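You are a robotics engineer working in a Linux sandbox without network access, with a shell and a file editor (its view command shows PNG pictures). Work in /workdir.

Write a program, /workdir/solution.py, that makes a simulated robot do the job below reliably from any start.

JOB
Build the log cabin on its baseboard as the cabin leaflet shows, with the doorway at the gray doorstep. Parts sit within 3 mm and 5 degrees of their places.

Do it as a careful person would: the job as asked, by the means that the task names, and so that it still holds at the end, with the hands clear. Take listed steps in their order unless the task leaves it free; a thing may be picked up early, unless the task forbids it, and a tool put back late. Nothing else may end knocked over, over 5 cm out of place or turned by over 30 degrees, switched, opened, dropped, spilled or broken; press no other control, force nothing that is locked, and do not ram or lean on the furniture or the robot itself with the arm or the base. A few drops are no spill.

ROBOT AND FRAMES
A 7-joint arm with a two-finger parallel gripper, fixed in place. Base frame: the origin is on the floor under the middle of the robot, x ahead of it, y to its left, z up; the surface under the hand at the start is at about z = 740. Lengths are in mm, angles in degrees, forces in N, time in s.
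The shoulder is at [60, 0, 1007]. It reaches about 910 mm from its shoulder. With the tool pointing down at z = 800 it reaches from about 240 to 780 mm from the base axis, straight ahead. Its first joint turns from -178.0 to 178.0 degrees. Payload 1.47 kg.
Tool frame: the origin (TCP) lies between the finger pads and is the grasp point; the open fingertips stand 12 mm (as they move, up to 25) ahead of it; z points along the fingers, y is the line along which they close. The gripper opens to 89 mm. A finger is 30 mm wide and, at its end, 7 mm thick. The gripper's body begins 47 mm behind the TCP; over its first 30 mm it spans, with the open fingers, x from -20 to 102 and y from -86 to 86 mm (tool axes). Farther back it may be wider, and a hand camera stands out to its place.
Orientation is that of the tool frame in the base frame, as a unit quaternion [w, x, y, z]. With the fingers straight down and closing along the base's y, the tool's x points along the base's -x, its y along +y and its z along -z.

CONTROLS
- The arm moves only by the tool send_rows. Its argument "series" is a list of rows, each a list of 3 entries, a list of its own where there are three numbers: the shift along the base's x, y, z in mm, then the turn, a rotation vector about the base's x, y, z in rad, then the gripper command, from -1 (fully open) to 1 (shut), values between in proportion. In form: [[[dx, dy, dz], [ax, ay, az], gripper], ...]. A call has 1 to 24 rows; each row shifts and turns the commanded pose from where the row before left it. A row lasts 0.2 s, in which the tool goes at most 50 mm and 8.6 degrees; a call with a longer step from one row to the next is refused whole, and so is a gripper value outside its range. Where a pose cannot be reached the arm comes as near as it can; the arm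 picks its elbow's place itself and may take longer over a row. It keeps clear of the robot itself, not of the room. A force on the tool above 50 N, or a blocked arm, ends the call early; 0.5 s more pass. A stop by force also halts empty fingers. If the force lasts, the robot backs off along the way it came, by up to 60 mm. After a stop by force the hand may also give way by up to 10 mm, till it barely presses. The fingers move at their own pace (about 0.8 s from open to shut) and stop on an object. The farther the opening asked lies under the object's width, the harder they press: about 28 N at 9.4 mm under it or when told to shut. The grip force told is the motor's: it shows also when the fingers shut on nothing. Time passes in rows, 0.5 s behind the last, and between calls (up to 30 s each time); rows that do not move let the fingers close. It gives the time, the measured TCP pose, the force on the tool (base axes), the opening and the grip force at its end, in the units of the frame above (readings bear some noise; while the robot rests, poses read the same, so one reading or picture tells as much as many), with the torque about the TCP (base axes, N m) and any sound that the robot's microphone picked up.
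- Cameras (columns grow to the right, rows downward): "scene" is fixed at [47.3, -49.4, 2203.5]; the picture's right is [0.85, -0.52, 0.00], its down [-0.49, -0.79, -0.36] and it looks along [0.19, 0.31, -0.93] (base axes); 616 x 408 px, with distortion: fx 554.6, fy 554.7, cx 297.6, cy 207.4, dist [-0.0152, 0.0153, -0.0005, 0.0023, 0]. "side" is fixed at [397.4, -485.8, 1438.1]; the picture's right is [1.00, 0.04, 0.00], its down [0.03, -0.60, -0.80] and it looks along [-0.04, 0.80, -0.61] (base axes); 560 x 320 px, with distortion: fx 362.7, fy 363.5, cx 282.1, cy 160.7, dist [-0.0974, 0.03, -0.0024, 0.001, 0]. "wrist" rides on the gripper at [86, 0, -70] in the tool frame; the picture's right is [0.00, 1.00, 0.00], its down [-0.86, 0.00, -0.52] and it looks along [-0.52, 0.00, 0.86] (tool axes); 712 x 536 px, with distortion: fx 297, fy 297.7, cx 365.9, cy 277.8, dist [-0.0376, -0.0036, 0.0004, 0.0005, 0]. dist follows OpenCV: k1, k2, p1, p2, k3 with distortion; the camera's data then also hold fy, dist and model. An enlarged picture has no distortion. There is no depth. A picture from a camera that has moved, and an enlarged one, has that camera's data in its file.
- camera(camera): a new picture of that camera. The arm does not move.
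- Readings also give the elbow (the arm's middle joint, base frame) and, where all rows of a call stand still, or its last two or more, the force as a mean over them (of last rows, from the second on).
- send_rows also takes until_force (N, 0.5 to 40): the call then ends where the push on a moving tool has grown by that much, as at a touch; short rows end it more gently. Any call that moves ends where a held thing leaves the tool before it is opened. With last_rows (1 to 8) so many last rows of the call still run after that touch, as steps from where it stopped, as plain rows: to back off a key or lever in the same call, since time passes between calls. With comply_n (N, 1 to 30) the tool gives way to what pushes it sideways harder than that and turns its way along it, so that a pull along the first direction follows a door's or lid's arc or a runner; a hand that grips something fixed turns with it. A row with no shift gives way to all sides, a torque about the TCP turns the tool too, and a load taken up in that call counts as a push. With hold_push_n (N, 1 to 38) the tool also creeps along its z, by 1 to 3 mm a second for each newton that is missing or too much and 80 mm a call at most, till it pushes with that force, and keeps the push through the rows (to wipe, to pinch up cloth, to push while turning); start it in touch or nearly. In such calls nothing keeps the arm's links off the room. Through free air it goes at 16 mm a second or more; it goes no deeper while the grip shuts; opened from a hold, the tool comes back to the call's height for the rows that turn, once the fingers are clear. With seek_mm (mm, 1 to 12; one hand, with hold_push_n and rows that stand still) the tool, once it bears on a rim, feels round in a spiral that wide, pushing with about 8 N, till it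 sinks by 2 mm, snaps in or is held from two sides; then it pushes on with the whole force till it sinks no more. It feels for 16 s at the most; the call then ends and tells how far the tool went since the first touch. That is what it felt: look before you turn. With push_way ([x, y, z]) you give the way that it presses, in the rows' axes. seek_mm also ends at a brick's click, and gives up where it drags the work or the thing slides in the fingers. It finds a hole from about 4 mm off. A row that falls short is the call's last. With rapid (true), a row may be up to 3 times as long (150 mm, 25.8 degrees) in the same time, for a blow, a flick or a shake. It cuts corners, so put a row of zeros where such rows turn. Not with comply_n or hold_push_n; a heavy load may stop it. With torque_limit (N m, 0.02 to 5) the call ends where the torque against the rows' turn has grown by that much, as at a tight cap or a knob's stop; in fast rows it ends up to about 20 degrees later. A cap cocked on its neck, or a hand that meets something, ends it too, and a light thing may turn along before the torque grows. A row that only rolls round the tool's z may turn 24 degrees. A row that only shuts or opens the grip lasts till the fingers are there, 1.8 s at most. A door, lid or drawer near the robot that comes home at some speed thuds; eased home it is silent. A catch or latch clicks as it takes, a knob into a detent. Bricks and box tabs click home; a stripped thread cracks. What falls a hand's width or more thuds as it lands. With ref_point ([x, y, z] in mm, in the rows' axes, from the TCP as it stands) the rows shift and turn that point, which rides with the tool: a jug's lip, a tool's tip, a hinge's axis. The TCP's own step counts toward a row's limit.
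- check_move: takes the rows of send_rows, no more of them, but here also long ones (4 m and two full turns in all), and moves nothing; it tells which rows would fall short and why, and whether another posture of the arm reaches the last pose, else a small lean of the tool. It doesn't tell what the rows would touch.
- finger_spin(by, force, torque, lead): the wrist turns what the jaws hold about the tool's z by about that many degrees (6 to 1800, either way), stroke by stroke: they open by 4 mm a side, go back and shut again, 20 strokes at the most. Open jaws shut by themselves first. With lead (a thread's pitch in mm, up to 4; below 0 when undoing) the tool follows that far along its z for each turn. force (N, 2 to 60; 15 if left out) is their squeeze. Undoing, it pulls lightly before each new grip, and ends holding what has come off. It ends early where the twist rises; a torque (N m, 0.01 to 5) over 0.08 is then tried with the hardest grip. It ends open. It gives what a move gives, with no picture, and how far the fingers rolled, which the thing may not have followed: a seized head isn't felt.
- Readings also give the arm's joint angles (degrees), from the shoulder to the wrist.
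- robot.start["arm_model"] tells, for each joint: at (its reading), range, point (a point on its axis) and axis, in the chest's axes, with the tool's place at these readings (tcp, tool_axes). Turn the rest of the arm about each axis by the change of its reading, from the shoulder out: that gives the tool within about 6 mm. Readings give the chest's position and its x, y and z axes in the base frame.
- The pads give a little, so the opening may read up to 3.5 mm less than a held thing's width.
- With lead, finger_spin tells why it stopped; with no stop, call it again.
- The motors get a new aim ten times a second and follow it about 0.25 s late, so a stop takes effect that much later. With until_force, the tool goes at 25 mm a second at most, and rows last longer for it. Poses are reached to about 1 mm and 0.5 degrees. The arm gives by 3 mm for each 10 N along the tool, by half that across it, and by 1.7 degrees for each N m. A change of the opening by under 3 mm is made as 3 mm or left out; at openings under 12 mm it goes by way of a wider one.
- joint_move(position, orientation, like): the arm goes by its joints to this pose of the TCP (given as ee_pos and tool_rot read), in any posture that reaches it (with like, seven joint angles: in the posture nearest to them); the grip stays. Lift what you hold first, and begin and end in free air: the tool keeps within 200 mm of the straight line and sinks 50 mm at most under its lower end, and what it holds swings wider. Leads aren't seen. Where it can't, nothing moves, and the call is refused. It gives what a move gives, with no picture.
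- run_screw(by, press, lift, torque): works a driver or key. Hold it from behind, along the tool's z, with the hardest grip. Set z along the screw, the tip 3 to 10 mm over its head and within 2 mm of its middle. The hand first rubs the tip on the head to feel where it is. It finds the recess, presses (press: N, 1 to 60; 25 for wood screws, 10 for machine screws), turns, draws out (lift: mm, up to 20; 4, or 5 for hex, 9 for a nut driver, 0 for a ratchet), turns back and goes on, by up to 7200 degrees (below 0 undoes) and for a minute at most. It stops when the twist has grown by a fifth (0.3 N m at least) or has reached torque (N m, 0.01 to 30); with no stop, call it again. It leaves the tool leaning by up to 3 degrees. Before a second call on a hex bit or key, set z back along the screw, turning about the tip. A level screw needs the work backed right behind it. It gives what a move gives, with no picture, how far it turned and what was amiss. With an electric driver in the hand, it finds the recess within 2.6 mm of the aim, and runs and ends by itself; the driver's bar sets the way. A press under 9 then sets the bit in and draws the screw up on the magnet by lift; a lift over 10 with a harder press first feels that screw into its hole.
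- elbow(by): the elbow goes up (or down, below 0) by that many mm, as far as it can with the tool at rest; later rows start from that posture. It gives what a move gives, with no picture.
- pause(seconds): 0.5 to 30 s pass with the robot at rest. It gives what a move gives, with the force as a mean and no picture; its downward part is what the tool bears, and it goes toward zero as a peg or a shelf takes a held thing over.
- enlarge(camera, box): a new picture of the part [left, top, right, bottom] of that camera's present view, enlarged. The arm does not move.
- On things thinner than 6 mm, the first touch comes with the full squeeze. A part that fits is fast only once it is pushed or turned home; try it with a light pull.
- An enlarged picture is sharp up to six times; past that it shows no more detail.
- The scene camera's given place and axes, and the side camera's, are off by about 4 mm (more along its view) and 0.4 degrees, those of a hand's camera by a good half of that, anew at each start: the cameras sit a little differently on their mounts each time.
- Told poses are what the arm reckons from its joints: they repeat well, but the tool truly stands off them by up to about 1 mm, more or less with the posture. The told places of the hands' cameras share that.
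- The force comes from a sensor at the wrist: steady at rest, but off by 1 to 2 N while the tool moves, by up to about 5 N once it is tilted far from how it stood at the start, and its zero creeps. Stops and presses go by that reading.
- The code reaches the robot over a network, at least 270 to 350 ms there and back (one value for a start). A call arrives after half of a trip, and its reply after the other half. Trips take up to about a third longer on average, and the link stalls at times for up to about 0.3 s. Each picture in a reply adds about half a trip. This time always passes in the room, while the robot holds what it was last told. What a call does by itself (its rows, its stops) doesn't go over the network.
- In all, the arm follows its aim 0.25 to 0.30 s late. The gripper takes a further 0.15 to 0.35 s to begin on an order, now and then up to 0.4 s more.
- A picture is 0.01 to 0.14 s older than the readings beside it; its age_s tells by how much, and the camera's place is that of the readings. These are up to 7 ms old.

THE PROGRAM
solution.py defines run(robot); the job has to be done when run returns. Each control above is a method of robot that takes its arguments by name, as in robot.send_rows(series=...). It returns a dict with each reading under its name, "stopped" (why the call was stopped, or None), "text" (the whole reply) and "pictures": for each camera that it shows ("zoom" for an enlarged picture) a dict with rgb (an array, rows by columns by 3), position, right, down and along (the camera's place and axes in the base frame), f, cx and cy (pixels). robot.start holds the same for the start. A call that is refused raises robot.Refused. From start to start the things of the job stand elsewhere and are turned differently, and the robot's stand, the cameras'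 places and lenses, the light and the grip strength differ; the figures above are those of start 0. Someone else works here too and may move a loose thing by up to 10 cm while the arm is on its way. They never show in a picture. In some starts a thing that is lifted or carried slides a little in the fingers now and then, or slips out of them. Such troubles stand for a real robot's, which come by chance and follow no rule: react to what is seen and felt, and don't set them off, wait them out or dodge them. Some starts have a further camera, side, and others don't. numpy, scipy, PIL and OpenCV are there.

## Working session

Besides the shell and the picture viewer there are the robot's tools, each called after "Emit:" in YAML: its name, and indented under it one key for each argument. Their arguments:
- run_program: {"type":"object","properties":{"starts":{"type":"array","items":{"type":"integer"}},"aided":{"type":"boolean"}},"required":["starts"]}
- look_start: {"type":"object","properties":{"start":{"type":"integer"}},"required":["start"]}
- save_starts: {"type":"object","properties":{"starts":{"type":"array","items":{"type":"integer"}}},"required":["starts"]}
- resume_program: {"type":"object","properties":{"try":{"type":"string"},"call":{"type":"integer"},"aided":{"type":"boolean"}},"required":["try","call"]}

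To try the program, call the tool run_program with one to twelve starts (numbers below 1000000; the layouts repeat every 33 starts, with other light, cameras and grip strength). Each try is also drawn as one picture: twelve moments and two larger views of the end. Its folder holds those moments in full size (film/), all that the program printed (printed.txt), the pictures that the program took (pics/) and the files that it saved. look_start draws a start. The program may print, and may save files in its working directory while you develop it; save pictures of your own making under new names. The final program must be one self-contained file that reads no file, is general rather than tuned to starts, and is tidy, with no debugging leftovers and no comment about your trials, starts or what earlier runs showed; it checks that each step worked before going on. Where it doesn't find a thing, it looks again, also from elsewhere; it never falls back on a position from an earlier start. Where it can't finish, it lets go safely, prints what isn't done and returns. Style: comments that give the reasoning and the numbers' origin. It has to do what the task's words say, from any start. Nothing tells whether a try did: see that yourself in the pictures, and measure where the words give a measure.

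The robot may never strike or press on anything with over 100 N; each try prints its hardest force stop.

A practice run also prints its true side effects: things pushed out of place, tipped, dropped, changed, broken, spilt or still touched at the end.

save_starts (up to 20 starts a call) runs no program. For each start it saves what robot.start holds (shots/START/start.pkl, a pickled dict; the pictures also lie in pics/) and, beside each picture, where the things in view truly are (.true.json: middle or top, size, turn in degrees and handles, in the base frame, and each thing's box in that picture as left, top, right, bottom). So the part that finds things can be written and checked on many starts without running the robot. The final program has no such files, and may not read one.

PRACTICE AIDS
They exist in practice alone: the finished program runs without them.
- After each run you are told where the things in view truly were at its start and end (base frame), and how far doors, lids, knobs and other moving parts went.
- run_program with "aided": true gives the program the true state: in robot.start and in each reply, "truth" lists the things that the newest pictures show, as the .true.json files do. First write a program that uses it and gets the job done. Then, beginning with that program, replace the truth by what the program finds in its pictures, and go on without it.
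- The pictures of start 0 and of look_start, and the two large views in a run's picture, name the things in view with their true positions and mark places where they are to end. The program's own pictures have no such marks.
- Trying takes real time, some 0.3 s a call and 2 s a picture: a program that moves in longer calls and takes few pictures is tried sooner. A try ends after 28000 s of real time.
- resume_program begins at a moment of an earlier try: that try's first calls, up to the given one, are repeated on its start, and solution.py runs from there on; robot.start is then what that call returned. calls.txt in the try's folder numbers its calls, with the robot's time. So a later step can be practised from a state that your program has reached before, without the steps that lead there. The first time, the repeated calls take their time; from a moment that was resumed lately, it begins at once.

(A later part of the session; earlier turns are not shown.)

Emit:
run_program:
  starts: [70,77,78,79,80,81,82,83,84,85,86,87]

```text
start 70: the program ran to its end; ended at 4319 s after 2135 calls; force stops 0; side effects: none; picture: runs/044_start70/film.png
truly, at the start (base frame, mm): cabin baseboard middle [473.0, -29.0, 755.0], turned -89.0 degrees; end wall log middle [309.0, 331.0, 759.0], turned -88.0 degrees; end wall log middle [314.0, 185.0, 759.0], turned -88.0 degrees; doorway log middle [465.0, 153.0, 759.0], turned 2.0 degrees; doorway log middle [565.0, 156.0, 759.0], turned 2.0 degrees; long wall log middle [447.0, 379.0, 759.0], turned -87.0 degrees; end wall log middle [354.0, 332.0, 759.0], turned -88.0 degrees; end wall log middle [346.0, 188.0, 759.0], turned 94.0 degrees; doorway log middle [391.0, -458.0, 759.0], turned -130.0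 degrees; doorway log middle [525.0, -457.0, 759.0], turned -134.0 degrees; long wall log middle [490.0, 304.0, 759.0], turned -88.0 degrees; end wall log middle [414.0, 370.0, 759.0], turned -83.0 degrees; end wall log middle [404.0, 188.0, 759.0], turned -88.0 degrees; long wall log middle [535.0, 305.0, 759.0], turned -88.0 degrees; long wall log middle [580.0, 307.0, 759.0], turned -88.0 degrees; cabin gable middle [551.0, -278.0, 775.0], turned -93.0 degrees
truly, at the end (base frame, mm): cabin baseboard middle [475.0, -33.0, 755.0], turned -88.0 degrees; end wall log middle [481.0, -77.0, 793.0], turned -168.0 degrees; end wall log middle [481.0, 61.0, 774.0], turned -158.0 degrees; doorway log middle [478.0, 100.0, 760.0], turned -8.0 degrees; doorway log middle [449.0, -91.0, 780.0], turned 86.0 degrees; long wall log middle [509.0, 148.0, 772.0], turned -46.0 degrees; end wall log middle [485.0, 141.0, 756.0], turned -177.0 degrees; end wall log middle [486.0, -109.0, 771.0], turned 1.0 degrees; doorway log middle [462.0, 145.0, 778.0], turned 73.0 degrees; doorway log middle [474.0, -4.0, 768.0], turned 106.0 degrees; long wall log middle [509.0, 2.0, 780.0], turned 78.0 degrees; end wall log middle [487.0, 213.0, 759.0], turned 2.0 degrees; end wall log middle [495.0, 118.0, 765.0], turned 171.0 degrees; long wall log middle [481.0, 252.0, 756.0], turned -180.0 degrees; long wall log middle [365.0, 85.0, 756.0], turned 54.0 degrees; cabin gable middle [526.0, 181.0, 756.0], turned -2.0 degrees
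With 6 parts to go: something is in the way of the left gable of course 7.
With 6 parts to go: the gable isn't where it was seen.
With 6 parts to go: the gable has slid in the fingers.
With 6 parts to go: the gable isn't where it was seen.
With 6 parts to go: the back long log of course 6 isn't to be seen in its seat.
With 7 parts to go: the long log isn't where it was seen.
With 7 parts to go: the front long log of course 6 isn't to be seen in its seat.
With 8 parts to go: the long log isn't where it was seen.
With 8 parts to go: the left end log of course 5 isn't to be seen in its seat.
With 9 parts to go: the left doorway log of course 4 isn't to be seen in its seat.
With 10 parts to go: the right end log of course 5 isn't to be seen in its seat.
With 11 parts to go: the doorway log isn't where it was seen.
With 11 parts to go: the doorway log isn't where it was seen.
With 11 parts to go: stopped in row 8: the force on the tool changed by as much as was asked; the commanded pose now lies on the row's line, as far along as the tool got.
With 12 parts to go: the long log isn't where it was seen.
With 12 parts to go: the long log isn't where it was seen.
With 12 parts to go: the long log isn't where it was seen.
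With 12 parts to go: the long log isn't where it was seen.
With 12 parts to go: the long log isn't where it was seen.
With 12 parts to go: the long log isn't where it was seen.
With 12 parts to go: the end log isn't where it was seen.
With 12 parts to go: the long log isn't where it was seen.
With 12 parts to go: the doorway log isn't where it was seen.
With 12 parts to go: the doorway log has turned between the pads.
Not done: the left doorway log of course 4 isn't in; the right doorway log of course 4 isn't in; the left end log of course 5 isn't in; the right end log of course 5 isn't in; the back long log of course 6 isn't in; the front long log of course 6 isn't in; the left gable of course 7 isn't in; the right gable of course 7 isn't in; the lower back roof slat isn't in; the lower front roof slat isn't in; the upper back roof slat isn't in; the upper front roof slat isn't in.

start 77: the program ran to its end; ended at 1418 s after 816 calls; force stops 0; side effects: none; picture: runs/044_start77/film.png
truly, at the start (base frame, mm): cabin baseboard middle [444.0, 115.0, 755.0], turned -87.0 degrees; end wall log middle [253.0, 485.0, 759.0], turned 83.0 degrees; end wall log middle [265.0, 352.0, 759.0], turned -90.0 degrees; doorway log middle [467.0, 263.0, 750.0], turned -2.0 degrees; doorway log middle [515.0, 315.0, 759.0], turned 0.0 degrees; long wall log middle [400.0, 465.0, 759.0], turned -90.0 degrees; end wall log middle [310.0, 498.0, 759.0], turned -90.0 degrees; end wall log middle [310.0, 352.0, 759.0], turned -90.0 degrees; doorway log middle [220.0, -342.0, 747.0], turned 118.0 degrees; doorway log middle [364.0, -334.0, 750.0], turned 2.0 degrees; long wall log middle [445.0, 465.0, 759.0], turned -90.0 degrees; end wall log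 middle [355.0, 498.0, 759.0], turned -90.0 degrees; end wall log middle [355.0, 352.0, 759.0], turned -90.0 degrees; long wall log middle [490.0, 465.0, 759.0], turned -90.0 degrees; long wall log middle [553.0, 536.0, 759.0], turned -69.0 degrees; cabin gable middle [491.0, -129.0, 775.0], turned -90.0 degrees
truly, at the end (base frame, mm): cabin baseboard middle [444.0, 115.0, 755.0], turned -87.0 degrees; end wall log middle [456.0, 40.0, 790.0], turned 3.0 degrees; end wall log middle [448.0, 192.0, 771.0], turned -177.0 degrees; doorway log middle [417.0, 56.0, 780.0], turned 93.0 degrees; doorway log middle [411.0, 171.0, 800.0], turned -86.0 degrees; long wall log middle [490.0, 117.0, 780.0], turned 93.0 degrees; end wall log middle [448.0, 192.0, 809.0], turned -177.0 degrees; end wall log middle [456.0, 40.0, 771.0], turned -177.0 degrees; doorway log middle [417.0, 57.0, 800.0], turned 93.0 degrees; doorway log middle [411.0, 171.0, 780.0], turned -87.0 degrees; long wall log middle [490.0, 118.0, 800.0], turned 93.0 degrees; end wall log middle [455.0, 40.0, 809.0], turned -177.0 degrees; end wall log middle [449.0, 192.0, 790.0], turned -177.0 degrees; long wall log middle [489.0, 118.0, 819.0], turned 93.0 degrees; long wall log middle [413.0, 114.0, 819.0], turned 93.0 degrees; cabin gable middle [448.0, 191.0, 845.0], turned 3.0 degrees
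With 11 parts to go: stopped in row 9: the force on the tool changed by as much as was asked; the commanded pose now lies on the row's line, as far along as the tool got.
The cabin is built; each part was seen in its seat.

start 78: the program ran to its end; ended at 1433 s after 850 calls; force stops 0; side effects: none; picture: runs/044_start78/film.png
truly, at the start (base frame, mm): cabin baseboard middle [319.0, 373.0, 755.0], turned -43.0 degrees; end wall log middle [-76.0, 558.0, 759.0], turned 135.0 degrees; end wall log middle [80.0, 436.0, 759.0], turned -45.0 degrees; doorway log middle [212.0, 516.0, 759.0], turned 45.0 degrees; doorway log middle [313.0, 585.0, 759.0], turned 172.0 degrees; long wall log middle [95.0, 612.0, 759.0], turned -45.0 degrees; end wall log middle [8.0, 571.0, 759.0], turned -45.0 degrees; end wall log middle [112.0, 468.0, 759.0], turned -45.0 degrees; doorway log middle [601.0, 46.0, 759.0], turned 125.0 degrees; doorway log middle [637.0, 112.0, 759.0], turned -158.0 degrees; long wall log middle [127.0, 643.0, 759.0], turned -45.0 degrees; end wall log middle [12.0, 630.0, 759.0], turned 127.0 degrees; end wall log middle [144.0, 500.0, 759.0], turned -45.0 degrees; long wall log middle [159.0, 675.0, 759.0], turned -45.0 degrees; long wall log middle [191.0, 707.0, 759.0], turned -45.0 degrees; cabin gable middle [677.0, 271.0, 766.0], turned 135.0 degrees
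truly, at the end (base frame, mm): cabin baseboard middle [319.0, 373.0, 755.0], turned -44.0 degrees; end wall log middle [269.0, 431.0, 809.0], turned 47.0 degrees; end wall log middle [269.0, 431.0, 771.0], turned -134.0 degrees; doorway log middle [256.0, 391.0, 780.0], turned -43.0 degrees; doorway log middle [340.0, 312.0, 800.0], turned 137.0 degrees; long wall log middle [350.0, 406.0, 780.0], turned 137.0 degrees; end wall log middle [380.0, 327.0, 790.0], turned -134.0 degrees; end wall log middle [380.0, 326.0, 771.0], turned -134.0 degrees; doorway log middle [340.0, 312.0, 780.0], turned 136.0 degrees; doorway log middle [256.0, 390.0, 800.0], turned -44.0 degrees; long wall log middle [350.0, 406.0, 800.0], turned 137.0 degrees; end wall log middle [380.0, 327.0, 809.0], turned 47.0 degrees; end wall log middle [269.0, 431.0, 790.0], turned -134.0 degrees; long wall log middle [350.0, 407.0, 819.0], turned 137.0 degrees; long wall log middle [298.0, 352.0, 819.0], turned 137.0 degrees; cabin gable middle [379.0, 327.0, 845.0], turned -134.0 degrees
With 18 parts to go: the long log isn't where it was seen.
With 18 parts to go: the long log isn't where it was seen.
With 18 parts to go: stopped in row 9: the force on the tool changed by as much as was asked; the commanded pose now lies on the row's line, as far along as the tool got.
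The cabin is built; each part was seen in its seat.

start 79: the program ran to its end; ended at 1436 s after 816 calls; force stops 0; side effects: none; picture: runs/044_start79/film.png
truly, at the start (base frame, mm): cabin baseboard middle [337.0, 376.0, 755.0], turned -41.0 degrees; end wall log middle [-48.0, 498.0, 747.0], turned -48.0 degrees; end wall log middle [80.0, 436.0, 759.0], turned -45.0 degrees; doorway log middle [212.0, 516.0, 759.0], turned 45.0 degrees; doorway log middle [283.0, 587.0, 759.0], turned 45.0 degrees; long wall log middle [95.0, 612.0, 759.0], turned -45.0 degrees; end wall log middle [8.0, 571.0, 759.0], turned -45.0 degrees; end wall log middle [101.0, 484.0, 759.0], turned 144.0 degrees; doorway log middle [568.0, -67.0, 747.0], turned 6.0 degrees; doorway log middle [633.0, 74.0, 759.0], turned 45.0 degrees; long wall log middle [127.0, 643.0, 759.0], turned -45.0 degrees; end wall log middle [40.0, 603.0, 759.0], turned -45.0 degrees; end wall log middle [144.0, 500.0, 759.0], turned -45.0 degrees; long wall log middle [159.0, 675.0, 759.0], turned -45.0 degrees; long wall log middle [191.0, 707.0, 759.0], turned -45.0 degrees; cabin gable middle [610.0, 268.0, 775.0], turned 146.0 degrees
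truly, at the end (base frame, mm): cabin baseboard middle [337.0, 376.0, 755.0], turned -41.0 degrees; end wall log middle [399.0, 334.0, 809.0], turned -130.0 degrees; end wall log middle [284.0, 433.0, 771.0], turned -131.0 degrees; doorway log middle [274.0, 392.0, 780.0], turned -40.0 degrees; doorway log middle [274.0, 391.0, 800.0], turned -41.0 degrees; long wall log middle [366.0, 411.0, 780.0], turned 139.0 degrees; end wall log middle [399.0, 333.0, 790.0], turned -132.0 degrees; end wall log middle [399.0, 333.0, 771.0], turned 49.0 degrees; doorway log middle [360.0, 317.0, 800.0], turned 139.0 degrees; doorway log middle [360.0, 316.0, 780.0], turned 139.0 degrees; long wall log middle [367.0, 412.0, 800.0], turned 139.0 degrees; end wall log middle [285.0, 433.0, 809.0], turned -130.0 degrees; end wall log middle [285.0, 433.0, 790.0], turned -131.0 degrees; long wall log middle [367.0, 412.0, 819.0], turned 139.0 degrees; long wall log middle [317.0, 354.0, 819.0], turned 139.0 degrees; cabin gable middle [285.0, 432.0, 845.0], turned -131.0 degrees
The cabin is built; each part was seen in its seat.

start 80: the program ran to its end; ended at 2019 s after 1127 calls; force stops 0; side effects: none; picture: runs/044_start80/film.png
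truly, at the start (base frame, mm): cabin baseboard middle [419.0, 456.0, 755.0], turned -41.0 degrees; end wall log middle [49.0, 606.0, 759.0], turned -45.0 degrees; end wall log middle [153.0, 503.0, 759.0], turned -45.0 degrees; doorway log middle [290.0, 593.0, 759.0], turned -102.0 degrees; doorway log middle [355.0, 654.0, 759.0], turned 45.0 degrees; long wall log middle [168.0, 679.0, 759.0], turned -45.0 degrees; end wall log middle [81.0, 638.0, 759.0], turned -45.0 degrees; end wall log middle [185.0, 535.0, 759.0], turned -45.0 degrees; doorway log middle [667.0, 89.0, 759.0], turned -176.0 degrees; doorway log middle [732.0, 210.0, 759.0], turned -115.0 degrees; long wall log middle [200.0, 710.0, 759.0], turned -45.0 degrees; end wall log middle [113.0, 670.0, 759.0], turned -45.0 degrees; end wall log middle [206.0, 583.0, 759.0], turned 136.0 degrees; long wall log middle [231.0, 742.0, 759.0], turned -45.0 degrees; long wall log middle [263.0, 774.0, 759.0], turned -45.0 degrees; cabin gable middle [630.0, 325.0, 775.0], turned -43.0 degrees
truly, at the end (base frame, mm): cabin baseboard middle [419.0, 455.0, 755.0], turned -41.0 degrees; end wall log middle [482.0, 411.0, 790.0], turned -131.0 degrees; end wall log middle [367.0, 512.0, 771.0], turned -131.0 degrees; doorway log middle [443.0, 394.0, 780.0], turned 139.0 degrees; doorway log middle [443.0, 395.0, 800.0], turned 139.0 degrees; long wall log middle [449.0, 490.0, 780.0], turned 139.0 degrees; end wall log middle [367.0, 512.0, 809.0], turned -131.0 degrees; end wall log middle [482.0, 412.0, 771.0], turned -131.0 degrees; doorway log middle [356.0, 470.0, 780.0], turned -40.0 degrees; doorway log middle [356.0, 470.0, 800.0], turned -41.0 degrees; long wall log middle [449.0, 490.0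, 800.0], turned 139.0 degrees; end wall log middle [482.0, 411.0, 809.0], turned -131.0 degrees; end wall log middle [367.0, 511.0, 790.0], turned 49.0 degrees; long wall log middle [450.0, 490.0, 819.0], turned 139.0 degrees; long wall log middle [399.0, 433.0, 819.0], turned -41.0 degrees; cabin gable middle [367.0, 511.0, 845.0], turned 49.0 degrees
With 4 parts to go: the lower back roof slat isn't to be seen in its seat.
With 4 parts to go: the roof slat isn't where it was seen.
With 1 parts to go: the roof slat can't be gripped.
With 1 parts to go: the roof slat can't be gripped.
With 1 parts to go: the roof slat can't be gripped.
With 1 parts to go: the roof slat can't be gripped.
With 1 parts to go: the roof slat can't be gripped.
With 1 parts to go: the roof slat can't be gripped.
With 1 parts to go: the roof slat can't be gripped.
With 1 parts to go: the roof slat can't be gripped.
With 1 parts to go: the roof slat can't be gripped.
With 1 parts to go: the roof slat can't be gripped.
Not done: the upper front roof slat isn't in.

start 81: the program ran to its end; ended at 1619 s after 973 calls; force stops 0; side effects: none; picture: runs/044_start81/film.png
truly, at the start (base frame, mm): cabin baseboard middle [349.0, 463.0, 755.0], turned -49.0 degrees; end wall log middle [-62.0, 659.0, 759.0], turned 143.0 degrees; end wall log middle [82.0, 506.0, 759.0], turned -46.0 degrees; doorway log middle [215.0, 585.0, 759.0], turned 44.0 degrees; doorway log middle [286.0, 655.0, 759.0], turned 44.0 degrees; long wall log middle [99.0, 682.0, 759.0], turned -46.0 degrees; end wall log middle [12.0, 642.0, 759.0], turned -46.0 degrees; end wall log middle [114.0, 538.0, 759.0], turned -46.0 degrees; doorway log middle [599.0, 48.0, 750.0], turned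 46.0 degrees; doorway log middle [705.0, 156.0, 755.0], turned -166.0 degrees; long wall log middle [131.0, 713.0, 759.0], turned -46.0 degrees; end wall log middle [44.0, 674.0, 759.0], turned -46.0 degrees; end wall log middle [146.0, 569.0, 759.0], turned -46.0 degrees; long wall log middle [163.0, 745.0, 759.0], turned -46.0 degrees; long wall log middle [196.0, 776.0, 759.0], turned -46.0 degrees; cabin gable middle [586.0, 331.0, 775.0], turned -47.0 degrees
truly, at the end (base frame, mm): cabin baseboard middle [349.0, 463.0, 755.0], turned -49.0 degrees; end wall log middle [305.0, 526.0, 809.0], turned 41.0 degrees; end wall log middle [305.0, 526.0, 771.0], turned -138.0 degrees; doorway log middle [364.0, 400.0, 780.0], turned 131.0 degrees; doorway log middle [289.0, 487.0, 800.0], turned -49.0 degrees; long wall log middle [383.0, 493.0, 780.0], turned 131.0 degrees; end wall log middle [405.0, 411.0, 790.0], turned -139.0 degrees; end wall log middle [405.0, 412.0, 771.0], turned -139.0 degrees; doorway log middle [289.0, 486.0, 780.0], turned -48.0 degrees; doorway log middle [364.0, 400.0, 800.0], turned 132.0 degrees; long wall log middle [384.0, 494.0, 800.0], turned 131.0 degrees; end wall log middle [405.0, 412.0, 809.0], turned -139.0 degrees; end wall log middle [305.0, 525.0, 790.0], turned -139.0 degrees; long wall log middle [383.0, 494.0, 819.0], turned 131.0 degrees; long wall log middle [326.0, 444.0, 819.0], turned 131.0 degrees; cabin gable middle [304.0, 526.0, 845.0], turned 41.0 degrees
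With 18 parts to go: stopped in row 5: the held thing left the tool; the commanded pose is now the measured one.
With 9 parts to go: stopped in row 4: the held thing left the tool; the commanded pose is now the measured one.
The cabin is built; each part was seen in its seat.

start 82: the program ran to its end; ended at 1499 s after 832 calls; force stops 0; side effects: none; picture: runs/044_start82/film.png
truly, at the start (base frame, mm): cabin baseboard middle [354.0, 453.0, 755.0], turned -45.0 degrees; end wall log middle [-20.0, 593.0, 759.0], turned -72.0 degrees; end wall log middle [80.0, 507.0, 759.0], turned -45.0 degrees; doorway log middle [214.0, 563.0, 759.0], turned 125.0 degrees; doorway log middle [283.0, 658.0, 759.0], turned 45.0 degrees; long wall log middle [95.0, 682.0, 759.0], turned -45.0 degrees; end wall log middle [8.0, 642.0, 759.0], turned -45.0 degrees; end wall log middle [112.0, 539.0, 759.0], turned -45.0 degrees; doorway log middle [642.0, 98.0, 750.0], turned 52.0 degrees; doorway log middle [665.0, 193.0, 759.0], turned 105.0 degrees; long wall log middle [127.0, 714.0, 759.0], turned -45.0 degrees; end wall log middle [40.0, 674.0, 759.0], turned -45.0 degrees; end wall log middle [144.0, 571.0, 759.0], turned -45.0 degrees; long wall log middle [159.0, 746.0, 759.0], turned -45.0 degrees; long wall log middle [192.0, 806.0, 759.0], turned 113.0 degrees; cabin gable middle [414.0, 122.0, 766.0], turned -48.0 degrees
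truly, at the end (base frame, mm): cabin baseboard middle [354.0, 453.0, 755.0], turned -45.0 degrees; end wall log middle [413.0, 405.0, 790.0], turned -135.0 degrees; end wall log middle [305.0, 512.0, 771.0], turned -135.0 degrees; doorway log middle [291.0, 472.0, 780.0], turned -44.0 degrees; doorway log middle [373.0, 390.0, 800.0], turned 135.0 degrees; long wall log middle [386.0, 484.0, 780.0], turned 135.0 degrees; end wall log middle [305.0, 512.0, 809.0], turned -135.0 degrees; end wall log middle [413.0, 404.0, 771.0], turned -135.0 degrees; doorway log middle [373.0, 390.0, 780.0], turned 135.0 degrees; doorway log middle [292.0, 472.0, 800.0], turned -45.0 degrees; long wall log middle [386.0, 485.0, 800.0], turned 135.0 degrees; end wall log middle [413.0, 404.0, 809.0], turned -135.0 degrees; end wall log middle [306.0, 512.0, 790.0], turned -135.0 degrees; long wall log middle [386.0, 485.0, 819.0], turned 135.0 degrees; long wall log middle [332.0, 431.0, 819.0], turned -45.0 degrees; cabin gable middle [305.0, 512.0, 845.0], turned 45.0 degrees
With 13 parts to go: the long log isn't where it was seen.
With 13 parts to go: the long log isn't where it was seen.
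The cabin is built; each part was seen in its seat.

start 83: the program ran to its end; ended at 1647 s after 973 calls; force stops 0; side effects: none; picture: runs/044_start83/film.png
truly, at the start (base frame, mm): cabin baseboard middle [424.0, 373.0, 755.0], turned -54.0 degrees; end wall log middle [3.0, 512.0, 747.0], turned -44.0 degrees; end wall log middle [134.0, 431.0, 759.0], turned -81.0 degrees; doorway log middle [283.0, 516.0, 759.0], turned 45.0 degrees; doorway log middle [354.0, 587.0, 759.0], turned 45.0 degrees; long wall log middle [166.0, 612.0, 759.0], turned -45.0 degrees; end wall log middle [4.0, 618.0, 757.0], turned 150.0 degrees; end wall log middle [182.0, 468.0, 759.0], turned -45.0 degrees; doorway log middle [625.0, -46.0, 759.0], turned 170.0 degrees; doorway log middle [777.0, 101.0, 759.0], turned 43.0 degrees; long wall log middle [198.0, 643.0, 759.0], turned -45.0 degrees; end wall log middle [111.0, 603.0, 759.0], turned -45.0 degrees; end wall log middle [214.0, 500.0, 759.0], turned -45.0 degrees; long wall log middle [230.0, 675.0, 759.0], turned -45.0 degrees; long wall log middle [262.0, 707.0, 759.0], turned -45.0 degrees; cabin gable middle [670.0, 236.0, 775.0], turned -50.0 degrees
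truly, at the end (base frame, mm): cabin baseboard middle [424.0, 373.0, 755.0], turned -54.0 degrees; end wall log middle [475.0, 316.0, 809.0], turned -144.0 degrees; end wall log middle [386.0, 439.0, 771.0], turned -144.0 degrees; doorway log middle [366.0, 401.0, 780.0], turned -54.0 degrees; doorway log middle [366.0, 402.0, 800.0], turned -53.0 degrees; long wall log middle [461.0, 399.0, 780.0], turned 126.0 degrees; end wall log middle [386.0, 439.0, 809.0], turned 36.0 degrees; end wall log middle [475.0, 316.0, 771.0], turned -144.0 degrees; doorway log middle [433.0, 309.0, 780.0], turned 126.0 degrees; doorway log middle [433.0, 309.0, 800.0], turned 126.0 degrees; long wall log middle [461.0, 400.0, 800.0], turned 126.0 degrees; end wall log middle [475.0, 316.0, 790.0], turned -144.0 degrees; end wall log middle [386.0, 439.0, 790.0], turned -144.0 degrees; long wall log middle [461.0, 400.0, 819.0], turned 126.0 degrees; long wall log middle [400.0, 355.0, 819.0], turned 126.0 degrees; cabin gable middle [386.0, 439.0, 845.0], turned 36.0 degrees
With 7 parts to go: stopped in row 10: the held thing left the tool; the commanded pose is now the measured one.
With 3 parts to go: stopped in row 4: the held thing left the tool; the commanded pose is now the measured one.
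With 3 parts to go: stopped in row 4: the held thing left the tool; the commanded pose is now the measured one.
The cabin is built; each part was seen in its seat.

start 84: the program ran to its end; ended at 1533 s after 830 calls; force stops 0; side effects: none; picture: runs/044_start84/film.png
truly, at the start (base frame, mm): cabin baseboard middle [496.0, 123.0, 755.0], turned -90.0 degrees; end wall log middle [319.0, 582.0, 757.0], turned -105.0 degrees; end wall log middle [324.0, 352.0, 759.0], turned -90.0 degrees; doorway log middle [473.0, 294.0, 759.0], turned 141.0 degrees; doorway log middle [574.0, 314.0, 759.0], turned 0.0 degrees; long wall log middle [459.0, 465.0, 759.0], turned -90.0 degrees; end wall log middle [369.0, 498.0, 759.0], turned -90.0 degrees; end wall log middle [369.0, 352.0, 759.0], turned -90.0 degrees; doorway log middle [294.0, -297.0, 759.0], turned -2.0 degrees; doorway log middle [398.0, -297.0, 759.0], turned -88.0 degrees; long wall log middle [504.0, 465.0, 759.0], turned -90.0 degrees; end wall log middle [439.0, 588.0, 750.0], turned 174.0 degrees; end wall log middle [414.0, 352.0, 759.0], turned -90.0 degrees; long wall log middle [549.0, 465.0, 759.0], turned -90.0 degrees; long wall log middle [594.0, 464.0, 759.0], turned -90.0 degrees; cabin gable middle [545.0, -128.0, 775.0], turned -90.0 degrees
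truly, at the end (base frame, mm): cabin baseboard middle [496.0, 123.0, 755.0], turned -90.0 degrees; end wall log middle [504.0, 200.0, 809.0], turned -180.0 degrees; end wall log middle [504.0, 200.0, 771.0], turned -180.0 degrees; doorway log middle [466.0, 180.0, 800.0], turned -89.0 degrees; doorway log middle [466.0, 66.0, 800.0], turned 90.0 degrees; long wall log middle [542.0, 124.0, 780.0], turned 90.0 degrees; end wall log middle [504.0, 48.0, 790.0], turned -180.0 degrees; end wall log middle [504.0, 48.0, 771.0], turned 180.0 degrees; doorway log middle [466.0, 181.0, 780.0], turned -89.0 degrees; doorway log middle [466.0, 67.0, 780.0], turned 90.0 degrees; long wall log middle [541.0, 124.0, 800.0], turned 90.0 degrees; end wall log middle [503.0, 48.0, 809.0], turned -180.0 degrees; end wall log middle [504.0, 200.0, 790.0], turned -180.0 degrees; long wall log middle [541.0, 124.0, 819.0], turned 90.0 degrees; long wall log middle [465.0, 123.0, 819.0], turned 90.0 degrees; cabin gable middle [504.0, 199.0, 845.0], turned 0.0 degrees
With 5 parts to go: stopped in row 8: the held thing left the tool; the commanded pose is now the measured one.
The cabin is built; each part was seen in its seat.

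start 85: the program ran to its end; ended at 1684 s after 947 calls; force stops 0; side effects: none; picture: runs/044_start85/film.png
truly, at the start (base frame, mm): cabin baseboard middle [330.0, 495.0, 755.0], turned -43.0 degrees; end wall log middle [-59.0, 646.0, 759.0], turned -45.0 degrees; end wall log middle [45.0, 542.0, 759.0], turned -45.0 degrees; doorway log middle [187.0, 612.0, 759.0], turned -168.0 degrees; doorway log middle [247.0, 693.0, 759.0], turned 45.0 degrees; long wall log middle [60.0, 718.0, 759.0], turned -45.0 degrees; end wall log middle [-97.0, 730.0, 750.0], turned 44.0 degrees; end wall log middle [76.0, 574.0, 759.0], turned -45.0 degrees; doorway log middle [526.0, 82.0, 759.0], turned 26.0 degrees; doorway log middle [601.0, 128.0, 756.0], turned 160.0 degrees; long wall log middle [92.0, 750.0, 759.0], turned -45.0 degrees; end wall log middle [5.0, 709.0, 759.0], turned -45.0 degrees; end wall log middle [108.0, 606.0, 759.0], turned -45.0 degrees; long wall log middle [124.0, 781.0, 759.0], turned -45.0 degrees; long wall log middle [156.0, 813.0, 759.0], turned -45.0 degrees; cabin gable middle [537.0, 360.0, 775.0], turned -44.0 degrees
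truly, at the end (base frame, mm): cabin baseboard middle [330.0, 495.0, 755.0], turned -43.0 degrees; end wall log middle [391.0, 449.0, 790.0], turned -133.0 degrees; end wall log middle [280.0, 553.0, 771.0], turned -133.0 degrees; doorway log middle [267.0, 512.0, 800.0], turned -43.0 degrees; doorway log middle [351.0, 433.0, 800.0], turned 138.0 degrees; long wall log middle [361.0, 528.0, 780.0], turned 137.0 degrees; end wall log middle [391.0, 449.0, 809.0], turned -132.0 degrees; end wall log middle [391.0, 449.0, 771.0], turned -133.0 degrees; doorway log middle [267.0, 512.0, 780.0], turned -43.0 degrees; doorway log middle [351.0, 433.0, 780.0], turned 137.0 degrees; long wall log middle [361.0, 528.0, 800.0], turned 137.0 degrees; end wall log middle [280.0, 552.0, 809.0], turned -133.0 degrees; end wall log middle [280.0, 552.0, 790.0], turned -133.0 degrees; long wall log middle [361.0, 528.0, 819.0], turned 137.0 degrees; long wall log middle [310.0, 472.0, 819.0], turned -43.0 degrees; cabin gable middle [280.0, 552.0, 845.0], turned 47.0 degrees
With 9 parts to go: stopped in row 5: the arm was blocked (arm near the robot's body); the commanded pose is now the measured one.
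The cabin is built; each part was seen in its seat.

start 86: the program ran to its end; ended at 1434 s after 832 calls; force stops 0; side effects: none; picture: runs/044_start86/film.png
truly, at the start (base frame, mm): cabin baseboard middle [320.0, 480.0, 755.0], turned -43.0 degrees; end wall log middle [-59.0, 646.0, 759.0], turned -45.0 degrees; end wall log middle [45.0, 542.0, 759.0], turned -45.0 degrees; doorway log middle [188.0, 606.0, 759.0], turned 67.0 degrees; doorway log middle [260.0, 694.0, 759.0], turned 107.0 degrees; long wall log middle [60.0, 718.0, 759.0], turned -45.0 degrees; end wall log middle [-27.0, 677.0, 759.0], turned -45.0 degrees; end wall log middle [76.0, 574.0, 759.0], turned -45.0 degrees; doorway log middle [493.0, 91.0, 759.0], turned 26.0 degrees; doorway log middle [567.0, 113.0, 759.0], turned -54.0 degrees; long wall log middle [92.0, 750.0, 759.0], turned -45.0 degrees; end wall log middle [-51.0, 761.0, 758.0], turned 136.0 degrees; end wall log middle [81.0, 619.0, 759.0], turned -50.0 degrees; long wall log middle [124.0, 781.0, 759.0], turned -45.0 degrees; long wall log middle [156.0, 813.0, 759.0], turned -45.0 degrees; cabin gable middle [576.0, 361.0, 775.0], turned 137.0 degrees
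truly, at the end (base frame, mm): cabin baseboard middle [320.0, 480.0, 755.0], turned -43.0 degrees; end wall log middle [381.0, 434.0, 790.0], turned -133.0 degrees; end wall log middle [270.0, 538.0, 771.0], turned -132.0 degrees; doorway log middle [258.0, 497.0, 800.0], turned -43.0 degrees; doorway log middle [342.0, 419.0, 800.0], turned 137.0 degrees; long wall log middle [351.0, 514.0, 780.0], turned 137.0 degrees; end wall log middle [270.0, 537.0, 809.0], turned -133.0 degrees; end wall log middle [381.0, 434.0, 771.0], turned -133.0 degrees; doorway log middle [258.0, 497.0, 780.0], turned -43.0 degrees; doorway log middle [342.0, 419.0, 780.0], turned 137.0 degrees; long wall log middle [351.0, 514.0, 800.0], turned 137.0 degrees; end wall log middle [382.0, 434.0, 809.0], turned 48.0 degrees; end wall log middle [270.0, 538.0, 790.0], turned -133.0 degrees; long wall log middle [351.0, 513.0, 819.0], turned 137.0 degrees; long wall log middle [300.0, 458.0, 819.0], turned -43.0 degrees; cabin gable middle [270.0, 537.0, 845.0], turned -133.0 degrees
The cabin is built; each part was seen in its seat.

start 87: the program ran to its end; ended at 1998 s after 1137 calls; force stops 0; side effects: none; picture: runs/044_start87/film.png
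truly, at the start (base frame, mm): cabin baseboard middle [484.0, 168.0, 755.0], turned -88.0 degrees; end wall log middle [320.0, 576.0, 759.0], turned 84.0 degrees; end wall log middle [313.0, 398.0, 759.0], turned -89.0 degrees; doorway log middle [463.0, 363.0, 759.0], turned 1.0 degrees; doorway log middle [554.0, 345.0, 759.0], turned 7.0 degrees; long wall log middle [446.0, 513.0, 759.0], turned -89.0 degrees; end wall log middle [356.0, 545.0, 759.0], turned -89.0 degrees; end wall log middle [358.0, 399.0, 759.0], turned -89.0 degrees; doorway log middle [297.0, -230.0, 759.0], turned -2.0 degrees; doorway log middle [430.0, -263.0, 759.0], turned -37.0 degrees; long wall log middle [491.0, 513.0, 759.0], turned -89.0 degrees; end wall log middle [401.0, 545.0, 759.0], turned -89.0 degrees; end wall log middle [403.0, 399.0, 759.0], turned -89.0 degrees; long wall log middle [536.0, 514.0, 759.0], turned -89.0 degrees; long wall log middle [581.0, 515.0, 759.0], turned -89.0 degrees; cabin gable middle [523.0, -126.0, 775.0], turned -93.0 degrees
truly, at the end (base frame, mm): cabin baseboard middle [484.0, 168.0, 755.0], turned -88.0 degrees; end wall log middle [489.0, 245.0, 809.0], turned 2.0 degrees; end wall log middle [489.0, 244.0, 771.0], turned -178.0 degrees; doorway log middle [451.0, 224.0, 800.0], turned -89.0 degrees; doorway log middle [455.0, 110.0, 800.0], turned 92.0 degrees; long wall log middle [530.0, 170.0, 780.0], turned 92.0 degrees; end wall log middle [494.0, 92.0, 790.0], turned -178.0 degrees; end wall log middle [495.0, 93.0, 771.0], turned -178.0 degrees; doorway log middle [452.0, 225.0, 780.0], turned -88.0 degrees; doorway log middle [456.0, 110.0, 780.0], turned 92.0 degrees; long wall log middle [530.0, 170.0, 800.0],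 turned 92.0 degrees; end wall log middle [494.0, 93.0, 809.0], turned -178.0 degrees; end wall log middle [489.0, 244.0, 790.0], turned -177.0 degrees; long wall log middle [529.0, 170.0, 819.0], turned 92.0 degrees; long wall log middle [453.0, 168.0, 819.0], turned -88.0 degrees; cabin gable middle [488.0, 245.0, 845.0], turned 2.0 degrees
With 9 parts to go: stopped in row 7: the held thing left the tool; the commanded pose is now the measured one.
With 8 parts to go: the fingers shut to 0 mm on the long log.
With 8 parts to go: the long log isn't where it was seen.
With 3 parts to go: the roof slat isn't where it was seen.
With 3 parts to go: stopped in row 11: the held thing left the tool; the commanded pose is now the measured one.
With 2 parts to go: stopped in row 9: the held thing left the tool; the commanded pose is now the measured one.
The cabin is built; each part was seen in its seat.
```

```bash
cd /workdir; grep -n "" runs/044_start70/log.txt | sed -n '1,400p' | grep -n -A75 "fetch left gable" | cut -c1-230 | head -130
```

```text
95:95:563 fetch left gable of course 7
96-96:570  examine gable [ 550.1 -278.2  775. ] yaw 86.5 pitch -0.0 roll -0.0 m 0.61
97-97:579  pick gable [ 550.  -278.1  775. ] yaw 86.3 pitch 0.0 roll -0.0 m 0.72 hold [-0.  -0.  28.2] lean 0 open 26.4 -> 14.4
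98-98:582  line_up dhold [1.21, -1.1, 0.54, 0.01, -0.85, -0.41] m 0.34 dbase [0.19, -0.44, 0.03] m 0.61
99-99:TROUBLE With 6 parts to go: something is in the way of the left gable of course 7.
100-100:   h -43.6 True
101-101:591  put gable [506.1 171.5 802.1] yaw -179.4 pitch -0.3 roll -0.3 m 0.34
102:102:591 fetch left gable of course 7
103-103:TROUBLE With 6 parts to go: the gable isn't where it was seen.
104-104:598  stock: missing {} surplus {}
105-105:633  stock done: missing {} surplus {} []
106:106:633 fetch left gable of course 7
107-107:640  examine gable [504.9 169.6 775. ] yaw -0.3 pitch 0.0 roll 0.0 m 0.74
108-108:649  pick gable [504.6 169.4 775. ] yaw -0.2 pitch 0.0 roll 0.0 m 0.63 hold [ 0.  -0.  28.2] lean 0 open 26.4 -> 14.4
109-109:652  line_up dhold [4.85, 0.27, 0.81, 0.01, -0.36, 0.03] m 0.58 dbase [0.36, -0.58, 0.03] m 0.58
110-110:TROUBLE With 6 parts to go: the gable has slid in the fingers.
111-111:   short: from [480.2  84.8 928.2   0.5  -0.1  -0.1] [33.3, -5.5, -21.4, 129.3, -2.7, 55.8, 13.1] 
112-112:   to [521.5 131.8 818.2   0.4  -0.   -0.4] strain 0.00 
113-113:   at [522.8 136.3 821.1   0.4   0.4  -0.3] [37.5, 15.6, -21.7, 124.8, 9.2, 40.7, 9.3] [0.4, 5.5, 4.3]
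114-114:664  put gable [526.3 132.8 799.5] yaw 0.0 pitch -0.1 roll 0.2 m 0.58
115-115:664  stock: missing {} surplus {}
116-116:700  stock done: missing {} surplus {} []
117:117:700 fetch left gable of course 7
118-118:TROUBLE With 6 parts to go: the gable isn't where it was seen.
119-119:707  stock: missing {'gable': 1} surplus {}
120-120:   unwind 742 [-10.4, 25.9, 73.8, 83.6, -24.6, 89.1, 16.5] [45.7, 10.6, 0.1, 85.3, -0.3, 84.0, 0.3] clock: 1265.2
121-121:ee_pos: [430.8, 379.2, 1080.1]
122-122:tool_rot: [0.00
123-123:745  stock done: missing {} surplus {} []
124:124:745 fetch left gable of course 7
125-125:TROUBLE With 6 parts to go: the back long log of course 6 isn't to be seen in its seat.
126-126:754 fetch back long log of course 6
127-127:TROUBLE With 7 parts to go: the long log isn't where it was seen.
128-128:762  stock: missing {'long': 1} surplus {}
129-129:797  stock done: missing {} surplus {} []
130-130:797 fetch back long log of course 6
131-131:TROUBLE With 7 parts to go: the front long log of course 6 isn't to be seen in its seat.
132-132:804 fetch back long log of course 6
133-133:TROUBLE With 8 parts to go: the long log isn't where it was seen.
134-134:811  stock: missing {'long': 1} surplus {}
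135-135:880  stock done: missing {'long': 1} surplus {} []
136-136:880 fetch back long log of course 6
137-137:TROUBLE With 8 parts to go: the left end log of course 5 isn't to be seen in its seat.
138-138:888  stock: missing {'long': 1} surplus {}
139-139:958  stock done: missing {'long': 1} surplus {} ['end [382.1   1.4 767.8] yaw 20.0 pitch 11.6 roll 92.0 m 0.42']
140-140:958 fetch left end log of course 5
141-141:TROUBLE With 9 parts to go: the left doorway log of course 4 isn't to be seen in its seat.
142-142:965  stock: missing {'long': 1} surplus {}
143-143:   unwind 984 [84.1, -12.2, -149.3, 85.1, -6.1, 84.5, 4.3] [-67.5, 10.5, -1.9, 85.5, 0.1, 84.0, 0.0] clock: 1718.3
144-144:ee_pos: [247.5, -495.7, 1080.1]
145-145:tool_rot: [0.0
146-146:1037  stock done: missing {'end': 1, 'long': 1} surplus {} []
147-147:1037 fetch left doorway log of course 4
148-148:TROUBLE With 10 parts to go: the right end log of course 5 isn't to be seen in its seat.
149-149:1045  stock: missing {'end': 1, 'long': 1} surplus {}
150-150:1114  stock done: missing {'end': 2, 'long': 1} surplus {'door': 1} ['door [396.6   7.5 775. ] yaw -159.5 pitch -10.9 roll 145.2 m 0.54']
151-151:1114 fetch left doorway log of course 4
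152-152:1121  examine door [401.5   9.4 775.1] yaw -159.6 pitch -10.6 roll 142.6 m 0.66
153-153:1129  drag [369.9  -2.4 820.7] [426.6  79.9 820.7] 
154-154:1129 fetch left doorway log of course 4
155-155:1135  examine door [400.6   9.  774.7] yaw -159.5 pitch -10.4 roll 142.4 m 0.65
156-156:1143  shove [391.5  30.4 793.2] [410.4 -20.1 793.2]
157-157:1143 fetch left doorway log of course 4
158-158:1149  examine door [401.1  -0.9 774.3] yaw -165.2 pitch -10.6 roll 142.5 m 0.60
159-159:1157  shove [394.2  21.3 792.6] [399.1   3.  792.6]
160-160:1157 fetch left doorway log of course 4
161-161:1163  examine door [398.2  -5.5 774.2] yaw -164.6 pitch -10.2 roll 142.0 m 0.60
162-162:   unwind 1168 [26.1, 14.1, -44.2, 85.1, 9.9, 84.7, -6.7] [-10.2, 10.8, -1.3, 84.9, 0.1, 84.5, 0.0] clock: 2146.9
163-163:ee_pos: [579.8, -104.4, 1080.9]
164-164:tool_rot: [0.0
165-165:TROUBLE With 11 parts to go: the doorway log isn't where it was seen.
166-166:1173  stock: missing {'end': 2, 'long': 1} surplus {'door': 1}
167-167:1243  stock done: missing {'end': 1, 'long': 1} surplus {'door': 2} ['end [498.9 -35.4 777.6] yaw 78.2 pitch 4.8 roll 0.2 m 0.44', 'door [400.2  -5.2 775.3] yaw -164.3 pitch -9.4 roll 146.6 m 0.52', 'door [473.5  -4.7 768.
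168-168:1243 fetch left doorway log of course 4
169-169:1250  examine door [402.8  -5.4 776.4] yaw -164.8 pitch -10.1 roll -1.3 m 0.60
170-170:1258  shove [394.1  21.7 795.1] [401.8  -6.3 795.1]
171-171:1258 fetch left doorway log of course 4
172-172:1265  examine door [399.8 -10.1 776. ] yaw -168.5 pitch -12.5 roll 146.5 m 0.63
173-173:1273  shove [394.6  12.3 793.1] [398.4  -6.3 793.1]
174-174:1273 fetch left doorway log of course 4
175-175:TROUBLE With 11 parts to go: the doorway log isn't where it was seen.
176-176:1280  stock: missing {'end': 1, 'long': 1} surplus {'door': 1}
177-177:1332  stock done: missing {} surplus {'door': 1} ['end [501.3 -24.6 776.3] yaw -100.7 pitch -0.2 roll -0.1 m 0.43', 'door [406.1 -27.1 775.1] yaw 6.6 pitch 11.3 roll -177.2 m 0.42', 'end [479.7  98.6 805.8] yaw -27.9 pitch
178-178:1332 fetch left doorway log of course 4
179-179:1338  examine long [477.1  11.4 807. ] yaw 61.0 pitch 4.2 roll 159.0 m 0.52
180-180:TROUBLE With 11 parts to go: stopped in row 8: the force on the tool changed by as much as was asked; the commanded pose now lies on the row's line, as far along as the tool got.
181-181:1344  stock: missing {} surplus {'door': 1}
182-182:1411  stock done: missing {'end': 2} surplus {'door': 2} ['door [397.6 -27.9 772.9] yaw 5.9 pitch 10.9 roll 3.4 m 0.38', 'door [464.4 106.  796.4] yaw 152.3 pitch -29.7 roll 33.0 m 0.46', 'long [477.7  11.  805.8] yaw -118
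183-183:1411 fetch left doorway log of course 4
184-184:1417  examine long [477.3  11.2 805.1] yaw -118.5 pitch -5.3 roll 23.0 m 0.44
185-185:TROUBLE With 12 parts to go: the long log isn't where it was seen.
186-186:1423  stock: missing {'end': 2} surplus {'door': 2}
187-187:1474  stock done: missing {} surplus {'door': 2} ['end [497.5 -44.8 774.8] yaw 77.5 pitch 8.0 roll 0.4 m 0.44', 'door [402.1 -27.5 774.4] yaw 6.5 pitch 9.9 roll 5.3 m 0.40', 'door [464.4 105.9 797. ] yaw 152.3 pitch -30.1 
188-188:1474 fetch left doorway log of course 4
189-189:TROUBLE With 12 parts to go: the long log isn't where it was seen.
190-190:1481  stock: missing {'end': 1, 'long': 1} surplus {'door': 1}
191-191:1546  stock done: missing {'end': 2} surplus {'door': 2} ['long [477.6  10.8 806. ] yaw -118.5 pitch -5.5 roll 22.9 m 0.53', 'door [399.6 -27.8 773.1] yaw 5.8 pitch 11.1 roll 0.6 m 0.40', 'door [464.3 106.  796.2] yaw 152.
192-192:1546 fetch left doorway log of course 4
193-193:1552  examine long [477.6  11.3 805. ] yaw -118.5 pitch -5.3 roll 22.8 m 0.43
194-194:TROUBLE With 12 parts to go: the long log isn't where it was seen.
195-195:1558  stock: missing {'end': 2} surplus {'door': 2}
196-196:1628  stock done: missing {'end': 2} surplus {'door': 1} ['long [477.7  11.  806.1] yaw -118.5 pitch -5.4 roll 21.5 m 0.51', 'door [400.3 -27.7 773.6] yaw -174.4 pitch -9.3 roll -1.6 m 0.42', 'door [464.3 105.9 796.5] yaw 
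197-197:1628 fetch left doorway log of course 4
198-198:1634  examine long [477.4  11.1 805.3] yaw -118.5 pitch -5.3 roll 22.7 m 0.44
199-199:TROUBLE With 12 parts to go: the long log isn't where it was seen.
```

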